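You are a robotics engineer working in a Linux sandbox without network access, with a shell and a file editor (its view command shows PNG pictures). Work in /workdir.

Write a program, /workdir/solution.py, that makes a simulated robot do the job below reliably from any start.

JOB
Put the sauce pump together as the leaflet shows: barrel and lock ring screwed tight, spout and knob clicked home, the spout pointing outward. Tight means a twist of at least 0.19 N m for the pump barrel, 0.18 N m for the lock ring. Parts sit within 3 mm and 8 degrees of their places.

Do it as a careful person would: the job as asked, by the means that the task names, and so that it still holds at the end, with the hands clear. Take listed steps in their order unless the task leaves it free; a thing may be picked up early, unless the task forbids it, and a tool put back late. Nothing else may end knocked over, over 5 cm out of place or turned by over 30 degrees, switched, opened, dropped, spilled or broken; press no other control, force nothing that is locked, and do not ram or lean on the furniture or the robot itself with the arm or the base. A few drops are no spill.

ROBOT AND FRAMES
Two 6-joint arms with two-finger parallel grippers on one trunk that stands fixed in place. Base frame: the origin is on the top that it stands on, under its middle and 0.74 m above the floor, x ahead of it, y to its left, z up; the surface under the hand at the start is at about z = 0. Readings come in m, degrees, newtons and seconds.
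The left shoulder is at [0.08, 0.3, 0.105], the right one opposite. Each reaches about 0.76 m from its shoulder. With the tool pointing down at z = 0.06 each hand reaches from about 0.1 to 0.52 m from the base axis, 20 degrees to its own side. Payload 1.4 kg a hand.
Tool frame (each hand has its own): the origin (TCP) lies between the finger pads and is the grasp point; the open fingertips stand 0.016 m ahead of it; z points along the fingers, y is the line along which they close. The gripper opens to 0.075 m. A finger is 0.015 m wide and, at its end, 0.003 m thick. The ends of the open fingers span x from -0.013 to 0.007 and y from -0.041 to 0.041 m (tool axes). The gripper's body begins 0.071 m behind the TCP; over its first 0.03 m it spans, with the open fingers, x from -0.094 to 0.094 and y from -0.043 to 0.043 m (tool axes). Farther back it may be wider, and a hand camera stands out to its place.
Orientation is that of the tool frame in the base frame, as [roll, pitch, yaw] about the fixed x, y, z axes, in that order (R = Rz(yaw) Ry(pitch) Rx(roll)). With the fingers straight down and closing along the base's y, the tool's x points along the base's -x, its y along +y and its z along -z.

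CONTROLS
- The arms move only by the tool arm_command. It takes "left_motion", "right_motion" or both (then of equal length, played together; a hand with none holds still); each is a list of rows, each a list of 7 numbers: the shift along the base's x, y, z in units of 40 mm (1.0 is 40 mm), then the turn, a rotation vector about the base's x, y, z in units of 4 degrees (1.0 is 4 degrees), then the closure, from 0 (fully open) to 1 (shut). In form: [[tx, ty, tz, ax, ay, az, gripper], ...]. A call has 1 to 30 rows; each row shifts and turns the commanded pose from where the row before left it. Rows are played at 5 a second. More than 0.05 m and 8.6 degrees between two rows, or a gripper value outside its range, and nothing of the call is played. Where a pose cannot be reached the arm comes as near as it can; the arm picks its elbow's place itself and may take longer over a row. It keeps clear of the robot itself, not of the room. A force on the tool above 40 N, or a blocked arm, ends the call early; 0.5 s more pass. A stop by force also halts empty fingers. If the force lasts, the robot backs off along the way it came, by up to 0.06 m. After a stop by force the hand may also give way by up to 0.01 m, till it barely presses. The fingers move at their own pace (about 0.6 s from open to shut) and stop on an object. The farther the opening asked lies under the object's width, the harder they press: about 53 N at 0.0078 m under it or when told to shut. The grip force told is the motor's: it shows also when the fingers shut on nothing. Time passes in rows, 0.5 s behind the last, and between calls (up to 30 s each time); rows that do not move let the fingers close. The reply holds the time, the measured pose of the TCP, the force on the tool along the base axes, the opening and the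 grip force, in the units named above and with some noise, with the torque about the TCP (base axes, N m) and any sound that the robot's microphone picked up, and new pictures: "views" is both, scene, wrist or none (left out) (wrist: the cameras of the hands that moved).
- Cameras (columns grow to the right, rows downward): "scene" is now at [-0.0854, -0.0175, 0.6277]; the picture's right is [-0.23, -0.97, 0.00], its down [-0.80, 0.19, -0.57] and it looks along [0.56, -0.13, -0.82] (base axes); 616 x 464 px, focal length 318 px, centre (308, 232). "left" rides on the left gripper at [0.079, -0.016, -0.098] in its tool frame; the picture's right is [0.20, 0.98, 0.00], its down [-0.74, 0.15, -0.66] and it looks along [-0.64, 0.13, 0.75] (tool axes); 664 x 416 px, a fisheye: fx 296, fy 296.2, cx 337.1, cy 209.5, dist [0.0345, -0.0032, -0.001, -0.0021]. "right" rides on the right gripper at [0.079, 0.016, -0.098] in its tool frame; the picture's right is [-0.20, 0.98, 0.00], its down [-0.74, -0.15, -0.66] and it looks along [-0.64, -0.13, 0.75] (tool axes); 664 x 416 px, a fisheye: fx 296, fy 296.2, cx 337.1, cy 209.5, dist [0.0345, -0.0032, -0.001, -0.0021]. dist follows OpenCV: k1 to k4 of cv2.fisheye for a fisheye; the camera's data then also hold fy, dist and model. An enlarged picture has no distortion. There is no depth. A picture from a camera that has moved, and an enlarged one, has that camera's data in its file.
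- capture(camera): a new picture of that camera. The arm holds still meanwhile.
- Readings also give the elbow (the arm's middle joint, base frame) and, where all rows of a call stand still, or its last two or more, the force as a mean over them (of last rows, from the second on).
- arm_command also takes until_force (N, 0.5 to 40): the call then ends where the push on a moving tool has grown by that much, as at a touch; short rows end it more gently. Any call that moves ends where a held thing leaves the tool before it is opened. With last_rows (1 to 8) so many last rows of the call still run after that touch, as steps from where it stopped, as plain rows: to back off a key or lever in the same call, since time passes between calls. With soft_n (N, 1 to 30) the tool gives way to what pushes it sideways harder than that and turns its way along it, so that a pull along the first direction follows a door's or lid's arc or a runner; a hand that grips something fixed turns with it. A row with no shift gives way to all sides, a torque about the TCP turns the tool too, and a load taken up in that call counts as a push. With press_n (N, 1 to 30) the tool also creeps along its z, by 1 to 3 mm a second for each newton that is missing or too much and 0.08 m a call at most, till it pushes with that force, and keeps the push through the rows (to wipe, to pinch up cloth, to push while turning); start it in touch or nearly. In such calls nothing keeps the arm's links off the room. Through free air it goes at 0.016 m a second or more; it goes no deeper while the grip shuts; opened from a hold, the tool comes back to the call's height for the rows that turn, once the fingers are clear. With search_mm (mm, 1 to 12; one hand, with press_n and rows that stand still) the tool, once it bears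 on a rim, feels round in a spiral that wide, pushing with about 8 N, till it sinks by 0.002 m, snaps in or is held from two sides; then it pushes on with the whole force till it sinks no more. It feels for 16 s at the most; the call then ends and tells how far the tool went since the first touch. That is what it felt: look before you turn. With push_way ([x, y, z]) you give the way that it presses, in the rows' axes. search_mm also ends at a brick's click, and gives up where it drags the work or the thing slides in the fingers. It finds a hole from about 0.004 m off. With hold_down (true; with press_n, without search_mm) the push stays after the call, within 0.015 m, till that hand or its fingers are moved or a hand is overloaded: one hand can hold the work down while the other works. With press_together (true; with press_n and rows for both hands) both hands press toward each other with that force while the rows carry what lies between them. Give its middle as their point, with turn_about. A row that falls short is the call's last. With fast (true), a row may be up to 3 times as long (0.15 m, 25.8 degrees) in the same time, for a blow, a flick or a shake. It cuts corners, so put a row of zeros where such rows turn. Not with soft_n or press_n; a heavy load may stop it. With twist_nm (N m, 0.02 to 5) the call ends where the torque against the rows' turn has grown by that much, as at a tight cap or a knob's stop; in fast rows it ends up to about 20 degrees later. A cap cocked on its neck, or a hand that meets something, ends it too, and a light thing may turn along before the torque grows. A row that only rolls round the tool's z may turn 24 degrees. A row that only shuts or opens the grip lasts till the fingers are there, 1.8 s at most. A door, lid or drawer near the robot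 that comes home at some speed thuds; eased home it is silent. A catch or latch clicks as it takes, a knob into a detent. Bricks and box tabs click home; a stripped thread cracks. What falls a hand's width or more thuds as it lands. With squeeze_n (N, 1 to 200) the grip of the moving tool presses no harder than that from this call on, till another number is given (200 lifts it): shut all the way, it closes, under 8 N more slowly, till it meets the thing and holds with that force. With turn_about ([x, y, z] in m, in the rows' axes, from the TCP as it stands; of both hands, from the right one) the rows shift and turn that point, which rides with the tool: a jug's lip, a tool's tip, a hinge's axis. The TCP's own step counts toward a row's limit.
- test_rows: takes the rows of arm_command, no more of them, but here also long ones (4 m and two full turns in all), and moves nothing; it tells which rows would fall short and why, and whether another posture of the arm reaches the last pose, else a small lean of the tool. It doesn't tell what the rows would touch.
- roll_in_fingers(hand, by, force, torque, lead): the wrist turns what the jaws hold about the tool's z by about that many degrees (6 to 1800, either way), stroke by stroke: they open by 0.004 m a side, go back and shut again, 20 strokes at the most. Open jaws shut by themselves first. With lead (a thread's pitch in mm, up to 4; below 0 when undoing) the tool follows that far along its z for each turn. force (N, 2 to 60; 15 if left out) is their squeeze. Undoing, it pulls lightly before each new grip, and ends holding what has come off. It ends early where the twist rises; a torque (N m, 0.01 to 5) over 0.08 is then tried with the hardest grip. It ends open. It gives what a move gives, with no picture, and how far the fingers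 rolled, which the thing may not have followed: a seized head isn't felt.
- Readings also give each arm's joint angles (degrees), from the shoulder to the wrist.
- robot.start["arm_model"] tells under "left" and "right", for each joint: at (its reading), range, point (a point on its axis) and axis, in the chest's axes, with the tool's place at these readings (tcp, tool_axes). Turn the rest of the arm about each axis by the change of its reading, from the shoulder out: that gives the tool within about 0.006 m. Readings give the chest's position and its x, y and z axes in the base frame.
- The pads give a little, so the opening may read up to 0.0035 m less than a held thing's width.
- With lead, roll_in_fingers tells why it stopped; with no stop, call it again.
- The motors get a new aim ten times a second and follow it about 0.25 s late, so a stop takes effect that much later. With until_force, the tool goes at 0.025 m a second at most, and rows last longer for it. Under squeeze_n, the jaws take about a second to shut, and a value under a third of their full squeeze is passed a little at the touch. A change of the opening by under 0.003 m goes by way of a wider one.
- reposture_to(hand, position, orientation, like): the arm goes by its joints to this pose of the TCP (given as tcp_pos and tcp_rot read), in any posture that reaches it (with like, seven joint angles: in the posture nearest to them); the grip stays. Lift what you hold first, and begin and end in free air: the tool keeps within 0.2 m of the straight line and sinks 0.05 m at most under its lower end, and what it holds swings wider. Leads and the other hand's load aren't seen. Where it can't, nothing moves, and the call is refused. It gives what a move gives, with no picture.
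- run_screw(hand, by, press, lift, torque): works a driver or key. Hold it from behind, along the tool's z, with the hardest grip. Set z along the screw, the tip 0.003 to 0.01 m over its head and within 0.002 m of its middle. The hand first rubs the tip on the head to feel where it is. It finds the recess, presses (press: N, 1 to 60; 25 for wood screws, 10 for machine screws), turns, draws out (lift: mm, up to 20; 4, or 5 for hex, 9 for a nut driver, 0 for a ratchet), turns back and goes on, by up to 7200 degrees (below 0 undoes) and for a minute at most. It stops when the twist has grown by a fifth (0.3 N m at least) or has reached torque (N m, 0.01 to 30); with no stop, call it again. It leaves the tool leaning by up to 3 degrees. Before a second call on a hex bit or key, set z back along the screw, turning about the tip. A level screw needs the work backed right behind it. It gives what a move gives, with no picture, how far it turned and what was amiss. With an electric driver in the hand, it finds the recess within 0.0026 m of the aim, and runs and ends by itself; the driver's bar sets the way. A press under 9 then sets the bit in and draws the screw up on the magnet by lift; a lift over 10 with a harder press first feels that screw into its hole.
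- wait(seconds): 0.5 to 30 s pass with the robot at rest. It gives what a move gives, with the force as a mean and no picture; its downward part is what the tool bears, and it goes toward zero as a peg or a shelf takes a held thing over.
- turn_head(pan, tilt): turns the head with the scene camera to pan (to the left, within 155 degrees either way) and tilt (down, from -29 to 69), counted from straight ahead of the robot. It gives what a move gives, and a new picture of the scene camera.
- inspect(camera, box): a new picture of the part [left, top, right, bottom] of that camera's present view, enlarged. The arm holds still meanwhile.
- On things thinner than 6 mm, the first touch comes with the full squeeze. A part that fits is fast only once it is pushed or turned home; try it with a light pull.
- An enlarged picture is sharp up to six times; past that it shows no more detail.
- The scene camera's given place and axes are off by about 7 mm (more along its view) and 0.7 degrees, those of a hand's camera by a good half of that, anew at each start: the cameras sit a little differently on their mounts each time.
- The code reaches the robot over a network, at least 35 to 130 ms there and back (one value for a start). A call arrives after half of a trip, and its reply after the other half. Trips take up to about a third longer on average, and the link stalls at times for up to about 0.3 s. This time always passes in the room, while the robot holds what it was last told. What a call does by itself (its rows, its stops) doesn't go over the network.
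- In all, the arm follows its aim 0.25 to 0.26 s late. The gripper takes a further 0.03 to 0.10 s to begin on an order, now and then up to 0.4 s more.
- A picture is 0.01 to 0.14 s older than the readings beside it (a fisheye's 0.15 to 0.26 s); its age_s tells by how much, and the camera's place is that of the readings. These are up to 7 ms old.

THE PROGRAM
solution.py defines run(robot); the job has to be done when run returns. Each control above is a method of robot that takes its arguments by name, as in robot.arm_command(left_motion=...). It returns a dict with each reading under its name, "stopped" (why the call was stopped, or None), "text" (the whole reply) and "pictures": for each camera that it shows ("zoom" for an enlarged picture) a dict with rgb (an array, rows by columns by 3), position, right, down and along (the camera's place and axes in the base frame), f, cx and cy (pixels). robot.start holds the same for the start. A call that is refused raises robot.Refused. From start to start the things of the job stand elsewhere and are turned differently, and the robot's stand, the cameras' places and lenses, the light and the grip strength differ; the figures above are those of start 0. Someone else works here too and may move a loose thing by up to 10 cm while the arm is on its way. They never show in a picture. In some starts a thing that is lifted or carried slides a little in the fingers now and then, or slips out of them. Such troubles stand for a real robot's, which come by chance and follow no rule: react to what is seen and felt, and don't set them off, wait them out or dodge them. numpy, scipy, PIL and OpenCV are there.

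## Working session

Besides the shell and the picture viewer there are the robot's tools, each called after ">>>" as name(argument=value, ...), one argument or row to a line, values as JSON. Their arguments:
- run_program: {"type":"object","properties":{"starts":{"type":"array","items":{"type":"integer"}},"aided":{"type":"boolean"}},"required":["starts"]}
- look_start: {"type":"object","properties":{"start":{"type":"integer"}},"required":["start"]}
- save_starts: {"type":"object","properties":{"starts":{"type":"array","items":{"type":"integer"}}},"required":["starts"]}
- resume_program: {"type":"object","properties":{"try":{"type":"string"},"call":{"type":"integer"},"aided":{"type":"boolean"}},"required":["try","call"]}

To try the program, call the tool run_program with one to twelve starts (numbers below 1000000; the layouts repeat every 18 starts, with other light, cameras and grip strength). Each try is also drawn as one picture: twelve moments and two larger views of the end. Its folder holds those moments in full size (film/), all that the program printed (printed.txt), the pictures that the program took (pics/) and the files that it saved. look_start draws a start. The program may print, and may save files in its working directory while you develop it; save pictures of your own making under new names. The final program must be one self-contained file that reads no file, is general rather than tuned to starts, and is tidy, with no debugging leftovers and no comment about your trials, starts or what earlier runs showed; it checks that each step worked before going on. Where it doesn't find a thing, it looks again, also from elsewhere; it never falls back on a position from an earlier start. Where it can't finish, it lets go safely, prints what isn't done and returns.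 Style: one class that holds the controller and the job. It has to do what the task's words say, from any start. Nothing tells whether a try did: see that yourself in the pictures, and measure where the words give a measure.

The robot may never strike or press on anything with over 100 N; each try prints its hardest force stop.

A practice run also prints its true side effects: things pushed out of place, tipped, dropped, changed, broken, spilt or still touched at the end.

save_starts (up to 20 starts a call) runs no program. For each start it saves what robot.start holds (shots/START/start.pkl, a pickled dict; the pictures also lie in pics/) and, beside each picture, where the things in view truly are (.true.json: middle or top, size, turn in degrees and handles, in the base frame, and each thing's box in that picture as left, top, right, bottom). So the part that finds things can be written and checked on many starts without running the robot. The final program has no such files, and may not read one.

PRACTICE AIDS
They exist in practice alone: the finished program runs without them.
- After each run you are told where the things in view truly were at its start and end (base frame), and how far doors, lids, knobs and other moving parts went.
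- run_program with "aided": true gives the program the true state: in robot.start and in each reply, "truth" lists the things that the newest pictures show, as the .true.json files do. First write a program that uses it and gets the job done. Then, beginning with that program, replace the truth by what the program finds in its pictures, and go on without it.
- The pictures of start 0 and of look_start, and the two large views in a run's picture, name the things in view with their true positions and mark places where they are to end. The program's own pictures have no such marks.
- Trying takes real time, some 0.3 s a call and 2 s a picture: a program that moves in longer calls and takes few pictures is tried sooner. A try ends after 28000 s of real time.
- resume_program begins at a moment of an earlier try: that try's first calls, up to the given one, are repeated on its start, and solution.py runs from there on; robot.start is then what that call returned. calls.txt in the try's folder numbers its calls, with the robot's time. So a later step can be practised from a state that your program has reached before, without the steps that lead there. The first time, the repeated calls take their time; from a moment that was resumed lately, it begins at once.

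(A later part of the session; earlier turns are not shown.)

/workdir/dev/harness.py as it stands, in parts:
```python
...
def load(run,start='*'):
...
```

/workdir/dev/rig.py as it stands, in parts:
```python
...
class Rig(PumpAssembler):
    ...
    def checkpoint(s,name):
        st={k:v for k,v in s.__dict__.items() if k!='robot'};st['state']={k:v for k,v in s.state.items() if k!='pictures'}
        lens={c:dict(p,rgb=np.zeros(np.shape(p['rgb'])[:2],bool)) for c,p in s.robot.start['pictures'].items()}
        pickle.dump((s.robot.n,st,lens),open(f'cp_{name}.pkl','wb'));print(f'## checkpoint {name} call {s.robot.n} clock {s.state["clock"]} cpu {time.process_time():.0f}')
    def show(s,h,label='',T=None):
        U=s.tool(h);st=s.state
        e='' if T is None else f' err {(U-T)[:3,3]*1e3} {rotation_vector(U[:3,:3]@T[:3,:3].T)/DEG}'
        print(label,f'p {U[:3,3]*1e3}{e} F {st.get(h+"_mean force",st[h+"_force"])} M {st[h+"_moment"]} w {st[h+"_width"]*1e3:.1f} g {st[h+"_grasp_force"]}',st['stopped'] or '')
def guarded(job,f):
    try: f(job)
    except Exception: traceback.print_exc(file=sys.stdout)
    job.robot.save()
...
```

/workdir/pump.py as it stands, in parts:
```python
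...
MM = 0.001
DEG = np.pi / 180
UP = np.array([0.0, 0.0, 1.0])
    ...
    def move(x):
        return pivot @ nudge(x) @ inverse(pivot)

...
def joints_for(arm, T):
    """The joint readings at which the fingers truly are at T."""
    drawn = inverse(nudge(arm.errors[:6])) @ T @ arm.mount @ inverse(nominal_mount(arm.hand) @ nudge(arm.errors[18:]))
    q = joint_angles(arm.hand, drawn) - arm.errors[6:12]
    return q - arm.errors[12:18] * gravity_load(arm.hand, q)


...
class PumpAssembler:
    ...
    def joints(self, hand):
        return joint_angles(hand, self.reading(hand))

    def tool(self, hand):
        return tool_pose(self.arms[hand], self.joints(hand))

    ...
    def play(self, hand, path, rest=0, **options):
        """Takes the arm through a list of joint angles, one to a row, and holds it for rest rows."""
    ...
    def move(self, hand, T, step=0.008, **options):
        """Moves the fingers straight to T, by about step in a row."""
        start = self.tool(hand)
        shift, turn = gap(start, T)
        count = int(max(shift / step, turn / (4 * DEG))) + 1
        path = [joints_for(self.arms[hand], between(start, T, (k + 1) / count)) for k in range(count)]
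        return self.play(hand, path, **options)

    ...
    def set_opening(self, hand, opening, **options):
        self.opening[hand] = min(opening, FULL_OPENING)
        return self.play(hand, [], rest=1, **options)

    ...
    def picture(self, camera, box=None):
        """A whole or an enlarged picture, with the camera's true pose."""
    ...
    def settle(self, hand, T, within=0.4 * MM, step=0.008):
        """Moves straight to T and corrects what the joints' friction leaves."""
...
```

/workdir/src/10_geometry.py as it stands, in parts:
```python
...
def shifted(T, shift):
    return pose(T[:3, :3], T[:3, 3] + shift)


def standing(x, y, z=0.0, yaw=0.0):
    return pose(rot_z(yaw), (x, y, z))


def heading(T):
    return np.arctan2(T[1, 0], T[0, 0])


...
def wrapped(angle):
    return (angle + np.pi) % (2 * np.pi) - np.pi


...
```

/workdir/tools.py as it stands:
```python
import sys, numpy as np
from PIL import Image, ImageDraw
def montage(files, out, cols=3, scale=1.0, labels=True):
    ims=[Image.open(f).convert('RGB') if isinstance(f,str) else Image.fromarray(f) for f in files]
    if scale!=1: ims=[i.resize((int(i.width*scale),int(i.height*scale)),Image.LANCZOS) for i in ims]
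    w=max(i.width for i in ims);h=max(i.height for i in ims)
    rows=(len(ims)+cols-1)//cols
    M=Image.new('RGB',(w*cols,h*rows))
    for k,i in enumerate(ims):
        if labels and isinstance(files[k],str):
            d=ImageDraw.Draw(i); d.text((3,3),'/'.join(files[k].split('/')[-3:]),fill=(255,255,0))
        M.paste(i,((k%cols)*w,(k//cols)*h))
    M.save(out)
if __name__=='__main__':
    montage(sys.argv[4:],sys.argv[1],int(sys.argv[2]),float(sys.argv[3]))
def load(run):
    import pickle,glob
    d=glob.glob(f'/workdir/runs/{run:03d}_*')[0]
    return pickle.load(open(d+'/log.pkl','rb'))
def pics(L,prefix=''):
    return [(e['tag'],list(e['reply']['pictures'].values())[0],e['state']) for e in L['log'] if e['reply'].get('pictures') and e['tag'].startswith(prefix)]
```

>>> resume_program(
  try="013_start0",
  call=199,
  aided=true,
)

```text
start 0: the program ran to its end; ended at 412 s after 33 calls; force stops 0; side effects: barrel is still touched; picture: runs/014_start0/film.png
truly, at the start (base frame, m): valve foot middle [0.172, 0.018, 0.022], turned -99.0 degrees; large ball middle [0.241, -0.008, 0.01], turned -103.0 degrees; small ball middle [0.322, -0.217, 0.007], turned 2.0 degrees; return spring middle [0.173, -0.191, 0.018], turned -171.0 degrees; plunger middle [0.254, -0.063, 0.05], turned -151.0 degrees; lid gasket middle [0.319, 0.005, 0.004], turned 174.0 degrees; pump lid middle [0.426, 0.031, 0.007], turned -89.0 degrees; portion collar middle [0.406, -0.236, 0.005], turned -87.0 degrees; portion collar middle [0.352, -0.323, 0.005], turned 129.0 degrees; pump barrel middle [0.283, 0.142, 0.05], turned 43.0 degrees; spout tube middle [0.403, -0.129, 0.068], turned 6.0 degrees; lock ring middle [0.521, -0.269, 0.009],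 turned 26.0 degrees; plunger knob middle [0.273, -0.35, 0.012], turned 17.0 degrees; jet strainer middle [0.391, -0.453, 0.016], turned 90.0 degrees; jet strainer middle [0.347, -0.453, 0.016], turned 90.0 degrees; jet strainer middle [0.303, -0.453, 0.016], turned 90.0 degrees
truly, at the end (base frame, m): valve foot middle [0.17, 0.008, 0.022], turned 90.0 degrees; small ball middle [0.17, 0.04, 0.025], turned 86.0 degrees; return spring middle [0.173, -0.191, 0.018], turned -171.0 degrees; lid gasket middle [0.319, 0.005, 0.004], turned 174.0 degrees; pump lid middle [0.426, 0.031, 0.007], turned -89.0 degrees; portion collar middle [0.352, -0.323, 0.005], turned 129.0 degrees; pump barrel middle [0.17, -0.018, 0.074], turned -2.0 degrees; lock ring middle [0.521, -0.269, 0.009], turned 26.0 degrees; plunger knob middle [0.273, -0.35, 0.012], turned 17.0 degrees; drying block middle [0.323, -0.137, 0.017], turned -84.0 degrees; jet strainer middle [0.259, -0.497, 0.016], turned 90.0 degrees; jet strainer middle [0.259, -0.453, 0.016], turned 90.0 degrees; spray header middle [0.305, -0.72, 0.02], turned -90.0 degrees; jet strainer middle [0.303, -0.497, 0.016], turned 90.0 degrees; jet strainer middle [0.303, -0.453, 0.016], turned 90.0 degrees; strainer block middle [0.325, -0.475, 0.007], turned -90.0 degrees
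'name': 'valve foot', 'centre': [0.169, 0.008, 0.022], 'size': [0.112, 0.056, 0.044], 'yaw': 89.0, 'tilt': 0, 'foot_top_z': [0.0, 0.044]}
  truth {'name': 'pump barrel', 'centre': [0.171, -0.019, 0.087], 'size': [0.05, 0.05, 0.1], 'yaw': -3.0, 'tilt': 1, 'foot_top_z': [0.036, 0.137]}
z4 p [169.91 -15.8  121.72] err [-1.06  0.26  0.65] [ 0.14  0.01 -0.11] F [0.64, -2.19, -1.66] M [0.04, -0.02, -0.01] w 35.7 g 41.8 
    clock: 401.2 [] None
z2 p [170.44 -16.27 119.32] err [-0.53 -0.21  0.26] [ 0.05 -0.01 -0.  ] F [0.81, -1.59, -1.56] M [0.01, -0.01, 0.0] w 35.7 g 42.2 
     [] None
z0 p [169.87 -15.73 116.63] err [-1.1   0.32 -0.44] [ 0.05 -0.01 -0.  ] F [0.94, -1.85, -1.46] M [0.01, 0.01, 0.01] w 35.7 g 42.3 
     [] None
z-2 p [170.51 -15.81 114.23] err [-0.47  0.24 -0.83] [ 0.04 -0.01  0.1 ] F [-1.12, 2.06, -2.93] M [0.05, -0.01, 0.02] w 35.7 g 42.6 
     [] None
z-4 p [171.23 -15.89 113.45] err [0.26 0.16 0.38] [-0.08  0.06  0.1 ] F [0.3, -1.34, -1.3] M [0.04, 0.04, 0.02] w 35.7 g 42.0 
     [] None
z-6 p [171.55 -15.68 112.25] err [0.58 0.37 1.19] [-0.08  0.06 -0.1 ] F [-0.1, -3.17, 1.58] M [0.09, -0.15, -0.04] w 35.4 g 41.5 
     [] None
z-8 p [171.14 -15.76 111.47] err [0.18 0.29 2.41] [-0.35 -0.1  -0.  ] F [-0.16, -4.29, 8.06] M [0.18, -0.32, -0.07] w 35.4 g 41.7 
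     [] None
clock: 410.7
left_tcp_pos: [0.1749, -0.0133, 0.1161]
left_tcp_rot: [-178.9, -0.2, 103.1]
left_force: [-0.3, -3.9, 8.0]
left_mean force: [-0.16, -4.29, 8.06]
left_moment: [0.18, -0.32, -0.07]
left_width: 0.0354
left_grasp_force: 41.7
left_joint angles: [70.2, 23.8, 0.0, 77.8, 78.7, 88.9, -6.7]
left_elbow: [0.1041, 0.1814, 0.3447]
right_tcp_pos: [-0.0253, -0.6252, 0.2488]
right_tcp_rot: [179.9, 23.6, 75.0]
right_force: [-0.4, -0.4, 0.8]
right_mean force: [-0.24, -0.01, 0.21]
right_moment: [0.01, 0.0, 0.01]
right_width: 0.0289
right_grasp_force: 0.0
right_joint angles: [-104.7, 8.4, 0.0, 66.9, 81.2, 90.0, 0.3]
right_elbow: [0.0459, -0.3572, 0.3647]
left joints allow a turn about the tool's z of: [110.0, -130.0]
chest position: [-0.0001, 0.0002, 0.1049]
chest axes: [[1.0, 0.0, 0.0001], [0.0, 1.0, 0.0], [-0.0001, 0.0, 1.0]]
head pan, tilt: [-0.1, 60.0]
  truth {'name': 'valve foot', 'centre': [0.17, 0.008, 0.022], 'size': [0.112, 0.056, 0.044], 'yaw': 90.0, 'tilt': 0, 'foot_top_z': [0.0, 0.045]}
  truth {'name': 'pump barrel', 'centre': [0.17, -0.018, 0.074], 'size': [0.05, 0.05, 0.1], 'yaw': -2.0, 'tilt': 1, 'foot_top_z': [0.024, 0.125]}
## checkpoint on call 232 clock 411.8 cpu 3
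```

```bash
cd /workdir; head -30 runs/014_start0/printed.txt; ls runs/014_start0 runs/014_start0/pics; rm -f tmp/a.png; python3 tools.py tmp/a.png 4 1 runs/014_start0/fit_*.jpg; rm -f tmp/b.png; python3 tools.py tmp/b.png 2 1 $(ls runs/014_start0/pics/*.png | tail -4)
```

```text
resumed at 199 drift 0.0006708203932499313
  [203] fit barrel 0.63 at [282.6 142.5  -0. ] d [-0.15  0.46 -0.  ] w [ 0. -0.  0.]
  [213] fit barrel 0.60 at [285.66 139.67  37.79] d [ 0.78 -0.89 -1.23] w [-0.34  0.35  0.  ]
picked p [283.49 141.45 127.  ] F [0.4, 0.4, -2.6] M [0.05, 0.0, 0.01] w 35.7 g 41.8 
[-70.93  24.61  70.    85.89   0.05   5.77]
  [216] fit barrel 0.47 at [169.65 -18.7   40.36] d [-0.08  0.19  0.39] w [ 0.07 -0.01 -0.01]
  [217] fit foot 0.67 at [170.   -18.33  -0.76] d [ 0.08  0.08 -0.76] w [0.01 0.87 0.16]
above p [170.78 -16.24 124.81] F [-0.56, 1.74, -3.37] M [0.0, 0.0, -0.01] w 35.7 g 42.3 
## checkpoint over call 220 clock 399.1 cpu 3
  truth {'name': 'valve foot', 'centre': [0.169, 0.008, 0.022], 'size': [0.112, 0.056, 0.044], 'yaw': 89.0, 'tilt': 0, 'foot_top_z': [0.0, 0.044]}
  truth {'name': 'pump barrel', 'centre': [0.171, -0.019, 0.087], 'size': [0.05, 0.05, 0.1], 'yaw': -3.0, 'tilt': 1, 'foot_top_z': [0.036, 0.137]}
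z4 p [169.91 -15.8  121.72] err [-1.06  0.26  0.65] [ 0.14  0.01 -0.11] F [0.64, -2.19, -1.66] M [0.04, -0.02, -0.01] w 35.7 g 41.8 
    clock: 401.2 [] None
z2 p [170.44 -16.27 119.32] err [-0.53 -0.21  0.26] [ 0.05 -0.01 -0.  ] F [0.81, -1.59, -1.56] M [0.01, -0.01, 0.0] w 35.7 g 42.2 
     [] None
z0 p [169.87 -15.73 116.63] err [-1.1   0.32 -0.44] [ 0.05 -0.01 -0.  ] F [0.94, -1.85, -1.46] M [0.01, 0.01, 0.01] w 35.7 g 42.3 
     [] None
z-2 p [170.51 -15.81 114.23] err [-0.47  0.24 -0.83] [ 0.04 -0.01  0.1 ] F [-1.12, 2.06, -2.93] M [0.05, -0.01, 0.02] w 35.7 g 42.6 
     [] None
z-4 p [171.23 -15.89 113.45] err [0.26 0.16 0.38] [-0.08  0.06  0.1 ] F [0.3, -1.34, -1.3] M [0.04, 0.04, 0.02] w 35.7 g 42.0 
     [] None
z-6 p [171.55 -15.68 112.25] err [0.58 0.37 1.19] [-0.08  0.06 -0.1 ] F [-0.1, -3.17, 1.58] M [0.09, -0.15, -0.04] w 35.4 g 41.5 
     [] None
z-8 p [171.14 -15.76 111.47] err [0.18 0.29 2.41] [-0.35 -0.1  -0.  ] F [-0.16, -4.29, 8.06] M [0.18, -0.32, -0.07] w 35.4 g 41.7 
     [] None
clock: 410.7
left_tcp_pos: [0.1749, -0.0133, 0.1161]
left_tcp_rot: [-178.9, -0.2, 103.1]
left_force: [-0.3, -3.9, 8.0]
left_mean force: [-0.16, -4.29, 8.06]
runs/014_start0:
calls.txt
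cp_on.pkl
cp_over.pkl
film
film.png
fit_0203_barrel.jpg
fit_0213_barrel.jpg
fit_0216_barrel.jpg
fit_0217_foot.jpg
log.pkl
pics
printed.txt
solution.py

runs/014_start0/pics:
235_zoom.json
235_zoom.png
246_zoom.json
246_zoom.png
249_zoom.json
249_zoom.png
250_zoom.json
250_zoom.png
254_zoom.json
254_zoom.png
255_zoom.json
255_zoom.png
264_zoom.json
264_zoom.png
265_zoom.json
265_zoom.png
```

View /workdir/tmp/a.png

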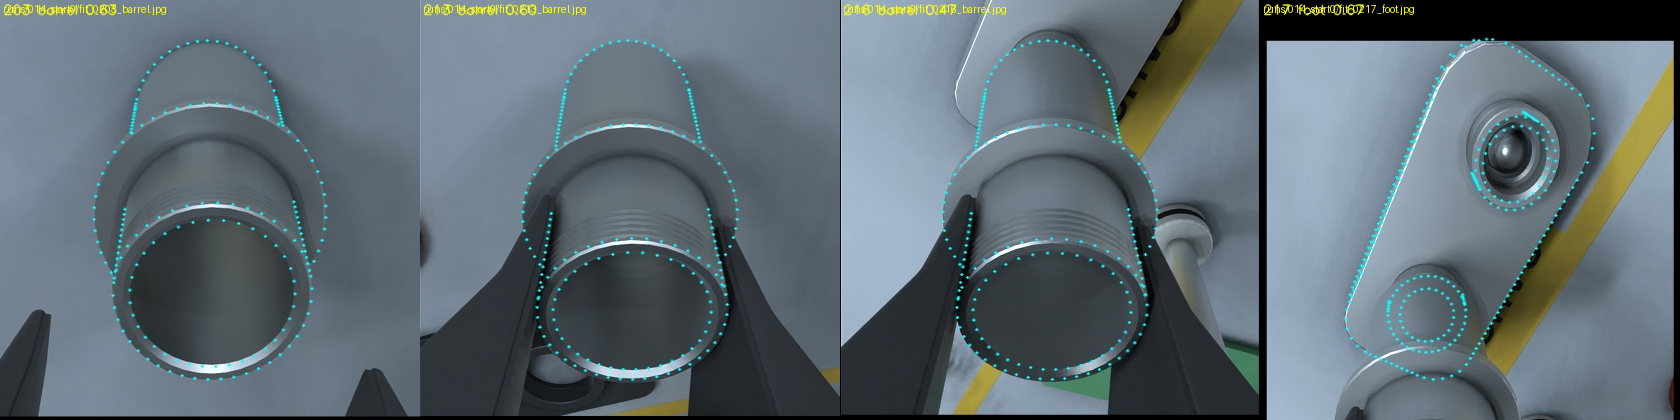

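View /workdir/tmp/b.png

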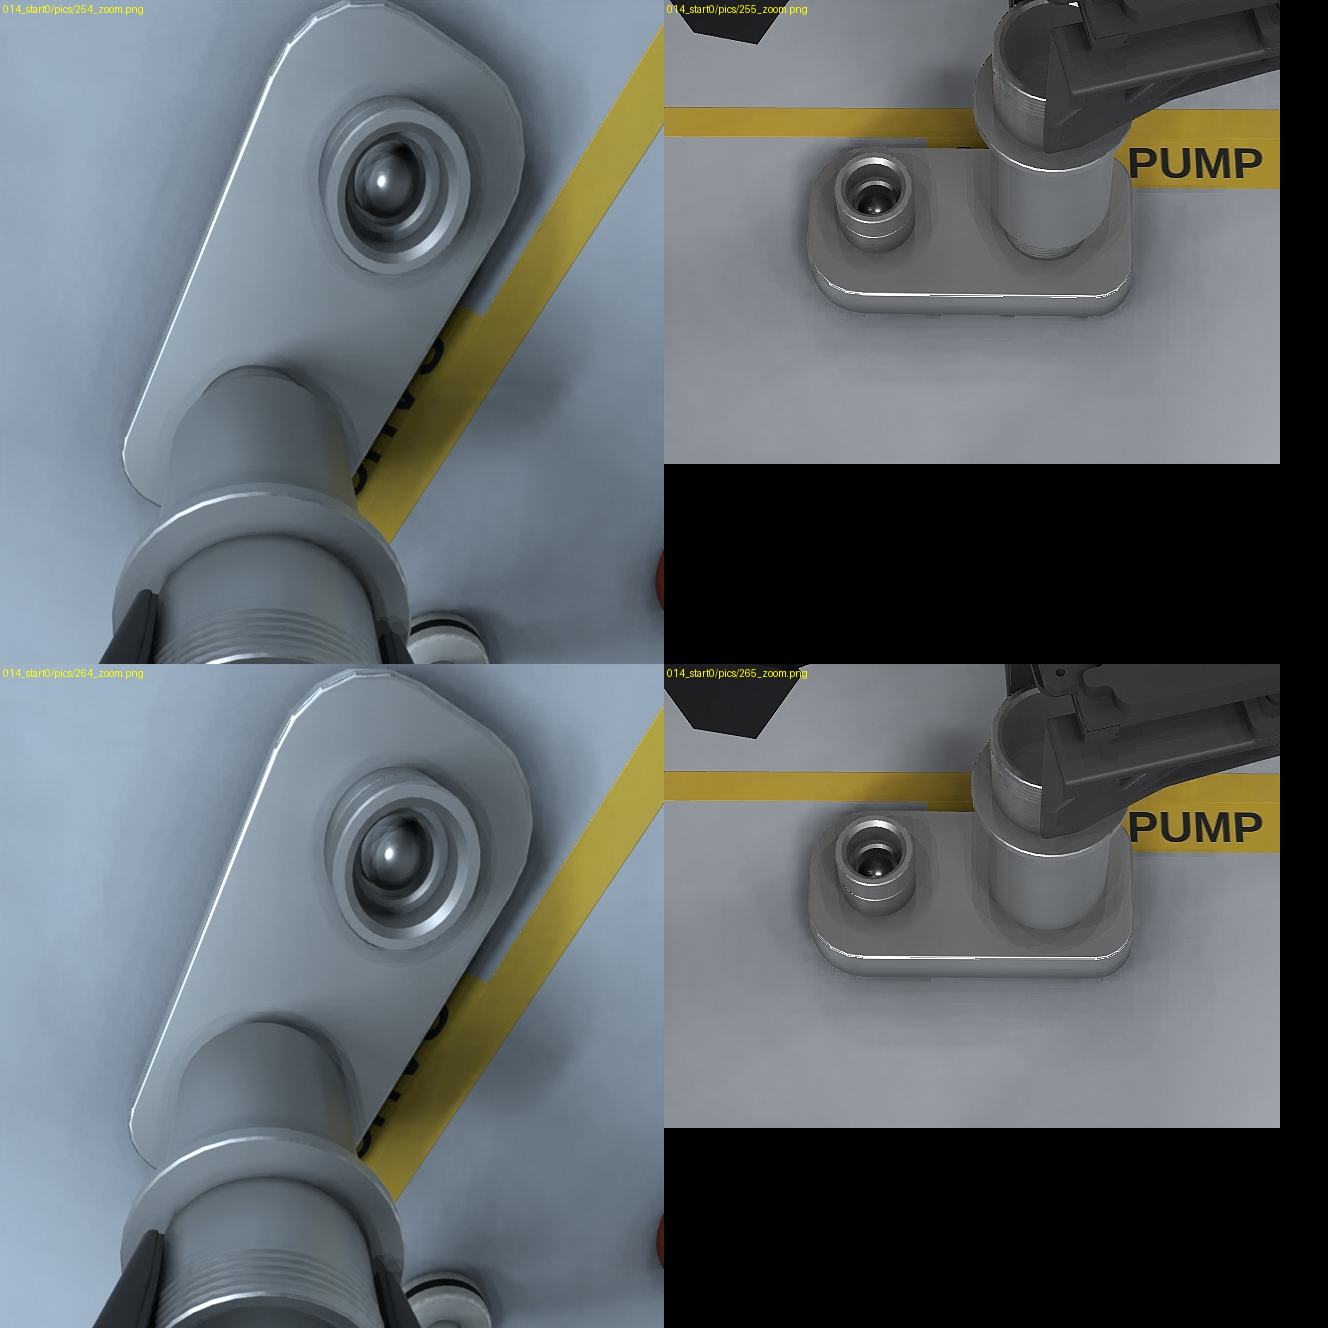

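```bash
cd /workdir; cat > solution.py <<'EOF'
import sys; sys.path.insert(0,'/workdir/dev')
from rig import *
def tr(j,*names):
    j.picture('scene',(200,150,416,330))
    print('    ',' | '.join(f"{t['name'][-6:]} {np.array(t['centre'])*1e3} y{t['yaw']} t{t['tilt']}" for t in j.state['truth'] if any(n in t['name'] for n in names)))
def twirl(j,h,axis,angle,drop=0,**opt):
    S=j.tool(h);n=int(abs(angle)/(6*DEG))+1
    path=[joints_for(j.arms[h],standing(*axis[:2],-drop*k/n,angle*k/n)@standing(*-axis[:2])@S) for k in range(1,n+1)]
    j.play(h,path,rest=2,**opt)
    return wrapped(heading(j.tool(h))-heading(S))
def go(j):
    h='left';axis=(j.tool(h)@j.load[h].place)[:3,3]
    for s in range(6):
        for k in range(8):
            if j.joints(h)[5]>75*DEG: break
            a=twirl(j,h,axis,-45*DEG,.003/8,twist_nm=.2);j.show(h,f'{s}.{k} {a/DEG:.0f} q6 {j.joints(h)[5]/DEG:.0f}')
            if j.state['stopped']: print(j.state['text'][:300]);break
        tr(j,'barrel','foot')
        if j.state['stopped'] or abs(a)<30*DEG: break
        z=j.tool(h)[2,3]
        j.set_opening(h,.047);j.show(h,'open');tr(j,'barrel','foot')
        twirl(j,h,axis,j.joints(h)[5]+80*DEG,0)
        U=j.tool(h);U[:2,3]=(axis+U[:3,:3]@(.001,0,0))[:2];U[2,3]=z
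        j.settle(h,U);j.set_opening(h,0,squeeze_n=45);j.play(h,[],rest=2);j.show(h,'shut')
        j.move(h,shifted(j.tool(h),-UP*.003),MM,rest=2);j.show(h,'press')
    j.play(h,[],rest=1);j.checkpoint('x')
def run(robot): guarded(Rig(robot,(14,'on')),go)
EOF
```

```text
(no output)
```

>>> resume_program(
  try="014_start0",
  call=232,
  aided=true,
)

```text
start 0: the program ran to its end; ended at 572 s after 95 calls; force stops 0; side effects: barrel is still touched; picture: runs/015_start0/film.png
truly, at the start (base frame, m): valve foot middle [0.172, 0.018, 0.022], turned -99.0 degrees; large ball middle [0.241, -0.008, 0.01], turned -103.0 degrees; small ball middle [0.322, -0.217, 0.007], turned 2.0 degrees; return spring middle [0.173, -0.191, 0.018], turned -171.0 degrees; plunger middle [0.254, -0.063, 0.05], turned -151.0 degrees; lid gasket middle [0.319, 0.005, 0.004], turned 174.0 degrees; pump lid middle [0.426, 0.031, 0.007], turned -89.0 degrees; portion collar middle [0.406, -0.236, 0.005], turned -87.0 degrees; portion collar middle [0.352, -0.323, 0.005], turned 129.0 degrees; pump barrel middle [0.283, 0.142, 0.05], turned 43.0 degrees; spout tube middle [0.403, -0.129, 0.068], turned 6.0 degrees; lock ring middle [0.521, -0.269, 0.009], turned 26.0 degrees; plunger knob middle [0.273, -0.35, 0.012], turned 17.0 degrees; jet strainer middle [0.391, -0.453, 0.016], turned 90.0 degrees; jet strainer middle [0.347, -0.453, 0.016], turned 90.0 degrees; jet strainer middle [0.303, -0.453, 0.016], turned 90.0 degrees
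truly, at the end (base frame, m): valve foot middle [0.171, 0.008, 0.022], turned 89.0 degrees; small ball middle [0.171, 0.041, 0.025], turned 79.0 degrees; return spring middle [0.173, -0.191, 0.018], turned -171.0 degrees; pump lid middle [0.426, 0.031, 0.007], turned -89.0 degrees; portion collar middle [0.406, -0.236, 0.005], turned -87.0 degrees; portion collar middle [0.352, -0.323, 0.005], turned 129.0 degrees; pump barrel middle [0.17, -0.018, 0.069], turned 87.0 degrees; spout tube middle [0.403, -0.129, 0.068], turned 6.0 degrees; lock ring middle [0.521, -0.269, 0.009], turned 26.0 degrees; plunger knob middle [0.273, -0.35, 0.012], turned 17.0 degrees; drying block middle [0.323, -0.137, 0.017], turned -84.0 degrees; jet strainer middle [0.259, -0.497, 0.016], turned 90.0 degrees; jet strainer middle [0.259, -0.453, 0.016], turned 90.0 degrees; spray header middle [0.305, -0.72, 0.02], turned -90.0 degrees; jet strainer middle [0.303, -0.497, 0.016], turned 90.0 degrees; jet strainer middle [0.303, -0.453, 0.016], turned 90.0 degrees
58] M [0.13, 0.03, -0.02] w 36.2 g 42.1 
3.0 -44 q6 -25 p [169.43 -18.48 109.57] F [-0.94, 2.28, 3.74] M [-0.02, -0.22, 0.07] w 36.2 g 41.9 
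3.1 -45 q6 15 p [168.88 -19.2  109.42] F [2.08, -3.72, 6.88] M [0.12, 0.31, 0.06] w 36.2 g 41.4 
3.2 -46 q6 56 p [168.39 -19.21 108.57] F [0.48, -2.75, 7.15] M [0.2, 0.34, 0.06] w 36.3 g 42.4 
3.3 -45 q6 100 p [169.78 -18.01 108.15] F [-0.51, -2.18, 4.26] M [0.22, 0.05, 0.04] w 36.3 g 42.4 
     e foot [170.   8.  22.] y89.0 t0 | barrel [170. -18.  71.] y86.0 t0
open p [169.47 -18.41 108.44] F [-0.32, -0.22, 0.3] M [0.01, 0.0, 0.01] w 47.4 g 0.1 
     e foot [170.   8.  22.] y89.0 t0 | barrel [170. -18.  71.] y86.0 t0
shut p [169.82 -17.95 107.79] F [-1.53, 3.26, -0.49] M [-0.26, -0.05, 0.04] w 36.5 g 42.3 
press p [169.43 -17.84 107.19] F [2.12, -2.21, 6.8] M [0.09, -0.09, -0.03] w 36.5 g 42.4 
4.0 -44 q6 -25 p [169.35 -18.45 106.75] F [0.53, -1.14, 4.64] M [0.12, -0.06, 0.05] w 36.5 g 42.0 
4.1 -45 q6 15 p [168.92 -18.36 106.45] F [0.79, -1.54, 5.1] M [0.03, 0.28, 0.03] w 36.4 g 41.9 
4.2 -45 q6 56 p [169.15 -18.58 105.9 ] F [0.56, -3.01, 6.4] M [0.27, 0.4, 0.02] w 36.4 g 42.0 
4.3 -45 q6 100 p [169.93 -17.98 105.88] F [-0.87, -4.5, 3.84] M [0.41, -0.03, 0.07] w 36.5 g 42.0 
     e foot [170.   8.  22.] y89.0 t0 | barrel [170. -18.  70.] y-97.0 t0
open p [169.72 -18.38 105.97] F [-0.47, -0.26, 0.32] M [0.03, -0.02, 0.02] w 47.3 g 0.1 
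     e foot [170.   8.  22.] y89.0 t0 | barrel [170. -18.  70.] y-97.0 t0
shut p [169.56 -18.12 105.38] F [1.04, -0.62, 1.09] M [-0.27, 0.07, 0.02] w 36.2 g 42.4 
press p [169.77 -18.11 104.59] F [1.2, -1.15, 7.17] M [0.01, -0.06, 0.05] w 36.2 g 42.2 
5.0 -45 q6 -25 p [169.47 -19.03 104.33] F [-0.6, 2.39, 4.43] M [-0.02, -0.07, 0.07] w 36.0 g 41.5 
5.1 -45 q6 15 p [169.04 -19.25 104.31] F [0.75, -0.5, 4.26] M [-0.01, 0.31, 0.04] w 35.8 g 40.9 
5.2 -46 q6 56 p [168.14 -19.37 104.14] F [1.06, -4.63, 9.14] M [0.43, 0.49, 0.04] w 36.0 g 41.1 
5.3 -45 q6 100 p [169.64 -18.07 103.65] F [-1.25, -4.13, 5.48] M [0.47, 0.04, 0.03] w 36.0 g 40.8 
     e foot [171.   8.  22.] y89.0 t0 | barrel [170. -18.  69.] y79.0 t0
open p [169.53 -18.36 103.95] F [-0.58, 0.23, -0.05] M [-0.01, 0.03, 0.0] w 46.8 g 0.2 
     e foot [171.   8.  22.] y89.0 t0 | barrel [170. -18.  69.] y78.0 t0
shut p [168.44 -17.99 103.45] F [-1.16, 2.46, -0.16] M [-0.3, 0.03, -0.01] w 36.5 g 42.4 
press p [168.75 -17.57 102.98] F [1.29, -2.19, 5.68] M [0.15, -0.02, -0.05] w 36.5 g 41.7 
## checkpoint x call 327 clock 571.7 cpu 1
```

```bash
cd /workdir; head -42 runs/015_start0/printed.txt | cut -c1-150; sed -i "s/(14,'on')/(15,'x')/; s/axis=(j.tool(h)@j.load\[h\].place)\[:3,3\]/axis=np.array([.1695,-.0183,0])/; s/range(6)/range(4)/" solution.py
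```

```text
resumed at 232 drift 0.0028513154858766615
0.0 -45 q6 47 p [171.47 -16.07 113.84] F [-0.79, -3.08, 13.2] M [0.01, 0.08, 0.04] w 35.4 g 41.5 
0.1 -45 q6 90 p [172.55 -17.87 113.42] F [-3.74, -1.54, 15.57] M [-0.01, 0.0, 0.05] w 35.4 g 42.0 
     e foot [170.   8.  22.] y89.0 t0 | barrel [170. -18.  74.] y-91.0 t0
open p [171.73 -17.88 114.52] F [-0.39, 0.65, -0.29] M [-0.01, -0.02, -0.03] w 46.5 g 0.0 
     e foot [170.   8.  22.] y89.0 t0 | barrel [169. -18.  74.] y-91.0 t0
shut p [169.14 -17.96 113.87] F [-1.36, 3.25, -0.24] M [-0.26, -0.04, 0.02] w 36.6 g 41.9 
press p [168.44 -17.95 112.89] F [0.89, -0.3, 6.64] M [0.27, 0.0, 0.0] w 36.6 g 42.6 
1.0 -44 q6 -25 p [169.22 -17.76 112.38] F [-1.18, 0.21, 5.81] M [0.35, -0.34, 0.03] w 36.7 g 42.5 
1.1 -45 q6 15 p [169.91 -18.23 112.17] F [-0.32, -1.02, 6.95] M [-0.03, -0.03, 0.02] w 36.6 g 42.1 
1.2 -45 q6 56 p [170.64 -17.99 111.89] F [-1.1, -2.76, 8.68] M [-0.06, -0.06, 0.02] w 36.6 g 41.7 
1.3 -45 q6 100 p [170.69 -18.51 111.36] F [-1.23, -1.24, 8.6] M [-0.03, 0.12, 0.08] w 36.4 g 41.6 
     e foot [170.   8.  22.] y89.0 t0 | barrel [170. -18.  73.] y89.0 t0
open p [170.2  -18.41 111.36] F [0.0, -1.09, 0.87] M [0.02, -0.02, -0.01] w 47.3 g 0.2 
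     e foot [170.   8.  22.] y89.0 t0 | barrel [170. -18.  73.] y89.0 t0
shut p [168.89 -17.65 110.62] F [-0.94, 1.14, 0.77] M [0.06, -0.04, 0.01] w 36.4 g 42.6 
press p [169.21 -17.64 110.23] F [1.11, -0.94, 7.0] M [0.25, -0.09, -0.02] w 36.4 g 42.7 
2.0 -44 q6 -24 p [168.55 -17.76 109.79] F [-0.65, 1.34, 5.51] M [0.17, -0.04, 0.05] w 36.4 g 42.7 
2.1 -45 q6 16 p [170.54 -17.52 109.74] F [-0.36, -1.49, 7.04] M [-0.12, -0.07, 0.06] w 36.4 g 42.0 
2.2 -45 q6 56 p [171.35 -17.66 109.06] F [-1.3, -1.47, 6.66] M [-0.25, -0.1, 0.05] w 36.4 g 42.3 
2.3 -46 q6 101 p [171.43 -18.37 108.8 ] F [-2.58, -0.51, 8.23] M [0.16, 0.12, 0.03] w 36.4 g 42.1 
     e foot [170.   8.  22.] y89.0 t0 | barrel [170. -18.  72.] y-92.0 t0
open p [170.93 -18.07 108.6 ] F [-0.04, -1.12, 0.83] M [0.05, 0.02, -0.01] w 47.5 g 0.0 
     e foot [170.   8.  22.] y89.0 t0 | barrel [170. -18.  72.] y-92.0 t0
shut p [169.2  -18.06 110.4 ] F [0.01, 0.48, 1.56] M [0.06, 0.06, -0.04] w 36.2 g 42.3 
press p [169.3  -18.06 110.21] F [2.26, -2.63, 6.58] M [0.13, 0.03, -0.02] w 36.2 g 42.1 
3.0 -44 q6 -25 p [169.43 -18.48 109.57] F [-0.94, 2.28, 3.74] M [-0.02, -0.22, 0.07] w 36.2 g 41.9 
3.1 -45 q6 15 p [168.88 -19.2  109.42] F [2.08, -3.72, 6.88] M [0.12, 0.31, 0.06] w 36.2 g 41.4 
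3.2 -46 q6 56 p [168.39 -19.21 108.57] F [0.48, -2.75, 7.15] M [0.2, 0.34, 0.06] w 36.3 g 42.4 
3.3 -45 q6 100 p [169.78 -18.01 108.15] F [-0.51, -2.18, 4.26] M [0.22, 0.05, 0.04] w 36.3 g 42.4 
     e foot [170.   8.  22.] y89.0 t0 | barrel [170. -18.  71.] y86.0 t0
open p [169.47 -18.41 108.44] F [-0.32, -0.22, 0.3] M [0.01, 0.0, 0.01] w 47.4 g 0.1 
     e foot [170.   8.  22.] y89.0 t0 | barrel [170. -18.  71.] y86.0 t0
shut p [169.82 -17.95 107.79] F [-1.53, 3.26, -0.49] M [-0.26, -0.05, 0.04] w 36.5 g 42.3 
press p [169.43 -17.84 107.19] F [2.12, -2.21, 6.8] M [0.09, -0.09, -0.03] w 36.5 g 42.4 
4.0 -44 q6 -25 p [169.35 -18.45 106.75] F [0.53, -1.14, 4.64] M [0.12, -0.06, 0.05] w 36.5 g 42.0 
4.1 -45 q6 15 p [168.92 -18.36 106.45] F [0.79, -1.54, 5.1] M [0.03, 0.28, 0.03] w 36.4 g 41.9 
4.2 -45 q6 56 p [169.15 -18.58 105.9 ] F [0.56, -3.01, 6.4] M [0.27, 0.4, 0.02] w 36.4 g 42.0 
4.3 -45 q6 100 p [169.93 -17.98 105.88] F [-0.87, -4.5, 3.84] M [0.41, -0.03, 0.07] w 36.5 g 42.0 
     e foot [170.   8.  22.] y89.0 t0 | barrel [170. -18.  70.] y-97.0 t0
open p [169.72 -18.38 105.97] F [-0.47, -0.26, 0.32] M [0.03, -0.02, 0.02] w 47.3 g 0.1 
     e foot [170.   8.  22.] y89.0 t0 | barrel [170. -18.  70.] y-97.0 t0
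```

>>> resume_program(
  try="015_start0",
  call=327,
  aided=true,
)

```text
start 0: the program ran to its end; ended at 577 s after 4 calls; force stops 0; side effects: barrel is still touched; picture: runs/016_start0/film.png
truly, at the start (base frame, m): valve foot middle [0.172, 0.018, 0.022], turned -99.0 degrees; large ball middle [0.241, -0.008, 0.01], turned -103.0 degrees; small ball middle [0.322, -0.217, 0.007], turned 2.0 degrees; return spring middle [0.173, -0.191, 0.018], turned -171.0 degrees; plunger middle [0.254, -0.063, 0.05], turned -151.0 degrees; lid gasket middle [0.319, 0.005, 0.004], turned 174.0 degrees; pump lid middle [0.426, 0.031, 0.007], turned -89.0 degrees; portion collar middle [0.406, -0.236, 0.005], turned -87.0 degrees; portion collar middle [0.352, -0.323, 0.005], turned 129.0 degrees; pump barrel middle [0.283, 0.142, 0.05], turned 43.0 degrees; spout tube middle [0.403, -0.129, 0.068], turned 6.0 degrees; lock ring middle [0.521, -0.269, 0.009], turned 26.0 degrees; plunger knob middle [0.273, -0.35, 0.012], turned 17.0 degrees; jet strainer middle [0.391, -0.453, 0.016], turned 90.0 degrees; jet strainer middle [0.347, -0.453, 0.016], turned 90.0 degrees; jet strainer middle [0.303, -0.453, 0.016], turned 90.0 degrees
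truly, at the end (base frame, m): valve foot middle [0.169, 0.008, 0.022], turned 85.0 degrees; small ball middle [0.172, 0.04, 0.025], turned 73.0 degrees; return spring middle [0.173, -0.191, 0.018], turned -171.0 degrees; plunger middle [0.254, -0.063, 0.05], turned -151.0 degrees; lid gasket middle [0.319, 0.005, 0.004], turned 174.0 degrees; pump lid middle [0.426, 0.031, 0.007], turned -89.0 degrees; portion collar middle [0.352, -0.323, 0.005], turned 129.0 degrees; pump barrel middle [0.167, -0.018, 0.068], turned 5.0 degrees; spout tube middle [0.403, -0.129, 0.068], turned 6.0 degrees; lock ring middle [0.521, -0.269, 0.009], turned 26.0 degrees; plunger knob middle [0.273, -0.35, 0.012], turned 17.0 degrees; drying block middle [0.323, -0.137, 0.017], turned -84.0 degrees; jet strainer middle [0.259, -0.497, 0.016], turned 90.0 degrees; jet strainer middle [0.259, -0.453, 0.016], turned 90.0 degrees; spray header middle [0.305, -0.72, 0.02], turned -90.0 degrees; jet strainer middle [0.303, -0.497, 0.016], turned 90.0 degrees
resumed at 327 drift 0.0005385164807134439
0.0 -45 q6 -24 p [168.74 -17.92 102.29] F [-0.9, 3.28, 2.77] M [-0.18, -0.02, 0.03] w 36.2 g 40.5 
0.1 -37 q6 8 p [165.93 -18.   102.43] F [0.3, 1.1, -0.3] M [-0.03, 0.13, -0.06] w 36.2 g 41.0 stopped in row 8 (left hand): the torque grew by the amount asked; the commanded pose is now the measured one
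clock: 576.4
left_tcp_pos: [0.1697, -0.0156, 0.1073]
left_tcp_rot: [-179.7, -1.7, 100.2]
left_force: [0.3, 1.1, -0.3]
left_moment: [-0.03, 0.13, -0.06]
left_width: 0.0362
left_grasp_force: 41.0
left_joint angles: [71.8, 25.3, 0.0, 78.0, 78.5, 90.0, -8.0]
left_elbow: [0.0998, 0.1771, 0.3454]
right_tc
     e foot [169.   8.  22.] y85.0 t0 | barrel [167. -18.  68.] y5.0 t0
## checkpoint x call 331 clock 577.3 cpu 1
```

```bash
cd /workdir; cat > solution.py <<'EOF'
import sys; sys.path.insert(0,'/workdir/dev')
from rig import *
def tr(j,*names):
    j.picture('scene',(200,150,416,330))
    return ' | '.join(f"{t['name'][-6:]} {np.array(t['centre'])*1e3} y{t['yaw']} t{t['tilt']}" for t in j.state['truth'] if any(n in t['name'] for n in names))
def twirl(j,h,axis,angle,drop=0,step=6,**opt):
    S=j.tool(h);n=int(abs(angle)/(step*DEG))+1
    path=[joints_for(j.arms[h],standing(*axis[:2],-drop*k/n,angle*k/n)@standing(*-axis[:2])@S) for k in range(1,n+1)]
    j.play(h,path,rest=3,**opt)
    return wrapped(heading(j.tool(h))-heading(S))
def go(j):
    h='left';axis=np.array([.1695,-.0183,0])
    twirl(j,h,axis,-50*DEG,.003)
    j.move(h,shifted(j.tool(h),-UP*.003),MM,rest=2);j.show(h,'press')
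    for k in range(22):
        a=twirl(j,h,axis,-3*DEG,0,1);st=j.state
        print(f'{heading(j.tool(h))/DEG:.1f} F {st["left_mean force"]} M {st["left_moment"]}',tr(j,'barrel','foot'),[l for l in st['text'].split('\n') if 'sound' in l or 'heard' in l],st['stopped'] or '')
def run(robot): guarded(Rig(robot,(15,'x')),go)
EOF
```

```text
(no output)
```

>>> resume_program(
  try="015_start0",
  call=327,
  aided=true,
)

```text
start 0: the program ran to its end; ended at 623 s after 46 calls; force stops 0; side effects: barrel is still touched; picture: runs/017_start0/film.png
truly, at the start (base frame, m): valve foot middle [0.172, 0.018, 0.022], turned -99.0 degrees; large ball middle [0.241, -0.008, 0.01], turned -103.0 degrees; small ball middle [0.322, -0.217, 0.007], turned 2.0 degrees; return spring middle [0.173, -0.191, 0.018], turned -171.0 degrees; plunger middle [0.254, -0.063, 0.05], turned -151.0 degrees; lid gasket middle [0.319, 0.005, 0.004], turned 174.0 degrees; pump lid middle [0.426, 0.031, 0.007], turned -89.0 degrees; portion collar middle [0.406, -0.236, 0.005], turned -87.0 degrees; portion collar middle [0.352, -0.323, 0.005], turned 129.0 degrees; pump barrel middle [0.283, 0.142, 0.05], turned 43.0 degrees; spout tube middle [0.403, -0.129, 0.068], turned 6.0 degrees; lock ring middle [0.521, -0.269, 0.009], turned 26.0 degrees; plunger knob middle [0.273, -0.35, 0.012], turned 17.0 degrees; jet strainer middle [0.391, -0.453, 0.016], turned 90.0 degrees; jet strainer middle [0.347, -0.453, 0.016], turned 90.0 degrees; jet strainer middle [0.303, -0.453, 0.016], turned 90.0 degrees
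truly, at the end (base frame, m): valve foot middle [0.173, 0.005, 0.022], turned 65.0 degrees; small ball middle [0.187, 0.034, 0.025], turned 51.0 degrees; return spring middle [0.173, -0.191, 0.018], turned -171.0 degrees; plunger middle [0.254, -0.063, 0.05], turned -151.0 degrees; lid gasket middle [0.319, 0.005, 0.004], turned 174.0 degrees; pump lid middle [0.426, 0.031, 0.007], turned -89.0 degrees; portion collar middle [0.406, -0.236, 0.005], turned -87.0 degrees; portion collar middle [0.352, -0.323, 0.005], turned 129.0 degrees; pump barrel middle [0.162, -0.019, 0.068], turned -26.0 degrees; spout tube middle [0.403, -0.129, 0.068], turned 6.0 degrees; lock ring middle [0.521, -0.269, 0.009], turned 26.0 degrees; plunger knob middle [0.273, -0.35, 0.012], turned 17.0 degrees; drying block middle [0.323, -0.137, 0.017], turned -84.0 degrees; jet strainer middle [0.259, -0.497, 0.016], turned 90.0 degrees; jet strainer middle [0.259, -0.453, 0.016], turned 90.0 degrees; spray header middle [0.305, -0.72, 0.02], turned -90.0 degrees
[170.   8.  22.] y89.0 t0 | barrel [170. -18.  68.] y31.0 t0 [] 
124.4 F [0.97, 0.21, 12.94] M [-0.19, -0.02, 0.07] e foot [170.   8.  22.] y89.0 t0 | barrel [170. -18.  68.] y28.0 t0 [] 
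121.5 F [1.45, 0.17, 12.85] M [-0.19, 0.07, 0.08] e foot [170.   8.  22.] y89.0 t0 | barrel [170. -18.  68.] y24.0 t0 [] 
118.7 F [2.04, 0.38, 13.39] M [-0.14, 0.16, 0.14] e foot [170.   8.  22.] y89.0 t0 | barrel [170. -18.  68.] y22.0 t0 [] 
115.8 F [1.74, 1.53, 10.99] M [-0.26, 0.24, 0.14] e foot [170.   8.  22.] y89.0 t0 | barrel [170. -18.  68.] y19.0 t0 [] 
113.0 F [3.31, -3.11, 13.54] M [-0.09, 0.25, 0.13] e foot [170.   8.  22.] y89.0 t0 | barrel [169. -18.  68.] y16.0 t0 [] 
110.6 F [1.01, -0.34, 13.07] M [-0.23, 0.02, 0.18] e foot [170.   8.  22.] y89.0 t0 | barrel [169. -18.  68.] y14.0 t0 [] 
107.4 F [2.5, -2.43, 13.18] M [-0.1, 0.32, 0.26] e foot [170.   8.  22.] y88.0 t0 | barrel [169. -18.  68.] y10.0 t0 [] 
104.8 F [2.94, -3.26, 14.86] M [-0.07, 0.29, 0.25] e foot [170.   8.  22.] y88.0 t0 | barrel [169. -18.  68.] y8.0 t0 [] 
101.9 F [1.48, 0.11, 11.0] M [-0.11, 0.31, 0.24] e foot [170.   7.  22.] y87.0 t0 | barrel [169. -18.  68.] y5.0 t0 [] 
98.9 F [2.43, -3.4, 13.38] M [-0.06, 0.38, 0.32] e foot [171.   7.  22.] y85.0 t0 | barrel [169. -19.  68.] y2.0 t0 [] 
96.0 F [2.38, -3.8, 13.32] M [-0.09, 0.37, 0.29] e foot [171.   7.  22.] y85.0 t0 | barrel [169. -19.  68.] y-1.0 t0 [] 
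93.0 F [1.76, -2.28, 14.42] M [-0.22, 0.43, 0.31] e foot [171.   6.  22.] y84.0 t0 | barrel [168. -19.  68.] y-3.0 t0 [] 
89.9 F [1.81, -3.96, 14.59] M [0.0, 0.44, 0.32] e foot [172.   6.  22.] y82.0 t0 | barrel [168. -20.  68.] y-6.0 t0 [] 
86.9 F [1.33, -3.07, 13.87] M [-0.12, 0.38, 0.27] e foot [172.   5.  22.] y80.0 t0 | barrel [168. -20.  68.] y-9.0 t0 [] 
84.2 F [0.65, -2.83, 13.62] M [0.0, 0.32, 0.35] e foot [172.   5.  22.] y79.0 t0 | barrel [167. -21.  68.] y-12.0 t0 [] 
81.4 F [1.28, -3.88, 16.9] M [0.02, 0.56, 0.42] e foot [172.   4.  22.] y76.0 t0 | barrel [166. -21.  68.] y-15.0 t0 [] 
78.5 F [-0.12, -3.73, 14.8] M [0.01, 0.25, 0.36] e foot [173.   4.  22.] y73.0 t0 | barrel [165. -21.  68.] y-18.0 t0 [] 
75.8 F [-0.06, -4.84, 15.35] M [0.16, 0.44, 0.4] e foot [173.   4.  22.] y71.0 t0 | barrel [165. -20.  68.] y-20.0 t0 [] 
72.5 F [-1.05, -2.68, 15.49] M [-0.02, 0.36, 0.37] e foot [173.   5.  22.] y67.0 t0 | barrel [163. -19.  68.] y-23.0 t0 [] 
69.6 F [-0.78, -4.11, 15.17] M [0.05, 0.3, 0.43] e foot [173.   5.  22.] y65.0 t0 | barrel [162. -19.  68.] y-26.0 t0 []
```

```bash
cd /workdir; head -12 runs/017_start0/printed.txt | cut -c1-170
```

```text
resumed at 327 drift 0.0005385164807134439
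press p [168.17 -17.89 101.17] F [3.47, -3.81, 17.06] M [0.03, -0.01, 0.06] w 36.2 g 41.8 
130.9 F [0.38, 0.37, 12.39] M [-0.14, -0.1, 0.09] e foot [170.   8.  22.] y89.0 t0 | barrel [170. -18.  68.] y35.0 t0 [] 
127.6 F [2.77, -3.11, 15.19] M [0.05, 0.03, 0.11] e foot [170.   8.  22.] y89.0 t0 | barrel [170. -18.  68.] y31.0 t0 [] 
124.4 F [0.97, 0.21, 12.94] M [-0.19, -0.02, 0.07] e foot [170.   8.  22.] y89.0 t0 | barrel [170. -18.  68.] y28.0 t0 [] 
121.5 F [1.45, 0.17, 12.85] M [-0.19, 0.07, 0.08] e foot [170.   8.  22.] y89.0 t0 | barrel [170. -18.  68.] y24.0 t0 [] 
118.7 F [2.04, 0.38, 13.39] M [-0.14, 0.16, 0.14] e foot [170.   8.  22.] y89.0 t0 | barrel [170. -18.  68.] y22.0 t0 [] 
115.8 F [1.74, 1.53, 10.99] M [-0.26, 0.24, 0.14] e foot [170.   8.  22.] y89.0 t0 | barrel [170. -18.  68.] y19.0 t0 [] 
113.0 F [3.31, -3.11, 13.54] M [-0.09, 0.25, 0.13] e foot [170.   8.  22.] y89.0 t0 | barrel [169. -18.  68.] y16.0 t0 [] 
110.6 F [1.01, -0.34, 13.07] M [-0.23, 0.02, 0.18] e foot [170.   8.  22.] y89.0 t0 | barrel [169. -18.  68.] y14.0 t0 [] 
107.4 F [2.5, -2.43, 13.18] M [-0.1, 0.32, 0.26] e foot [170.   8.  22.] y88.0 t0 | barrel [169. -18.  68.] y10.0 t0 [] 
104.8 F [2.94, -3.26, 14.86] M [-0.07, 0.29, 0.25] e foot [170.   8.  22.] y88.0 t0 | barrel [169. -18.  68.] y8.0 t0 [] 
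```

```bash
cd /workdir; cat > solution.py <<'EOF'
import sys; sys.path.insert(0,'/workdir/dev')
from rig import *
def tr(j,*names):
    j.picture('scene',(200,150,416,330))
    return ' | '.join(f"{t['name'][-6:]} {np.array(t['centre'])*1e3} y{t['yaw']} t{t['tilt']}" for t in j.state['truth'] if any(n in t['name'] for n in names))
def twirl(j,h,axis,angle,drop=0,step=6,**opt):
    S=j.tool(h);n=int(abs(angle)/(step*DEG))+1
    path=[joints_for(j.arms[h],standing(*axis[:2],-drop*k/n,angle*k/n)@standing(*-axis[:2])@S) for k in range(1,n+1)]
    j.play(h,path,rest=3,**opt)
    return wrapped(heading(j.tool(h))-heading(S))
def go(j):
    h='left';axis=np.array([.1695,-.0183,0])
    j.set_opening(h,0,squeeze_n=200)
    twirl(j,h,axis,-50*DEG,.003)
    for k in range(8):
        j.move(h,shifted(j.tool(h),-UP*.003),MM,rest=2);j.show(h,'press')
        if j.state['left_mean force'][2]>30: break
    for k in range(14):
        a=twirl(j,h,axis,-6*DEG,0,2);st=j.state
        print(f'{heading(j.tool(h))/DEG:.1f} F {st.get("left_mean force")} M {st["left_moment"]}',tr(j,'barrel','foot'),set(st)-set(j.robot.start),st['stopped'] or '')
def run(robot): guarded(Rig(robot,(15,'x')),go)
EOF
```

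```text
(no output)
```

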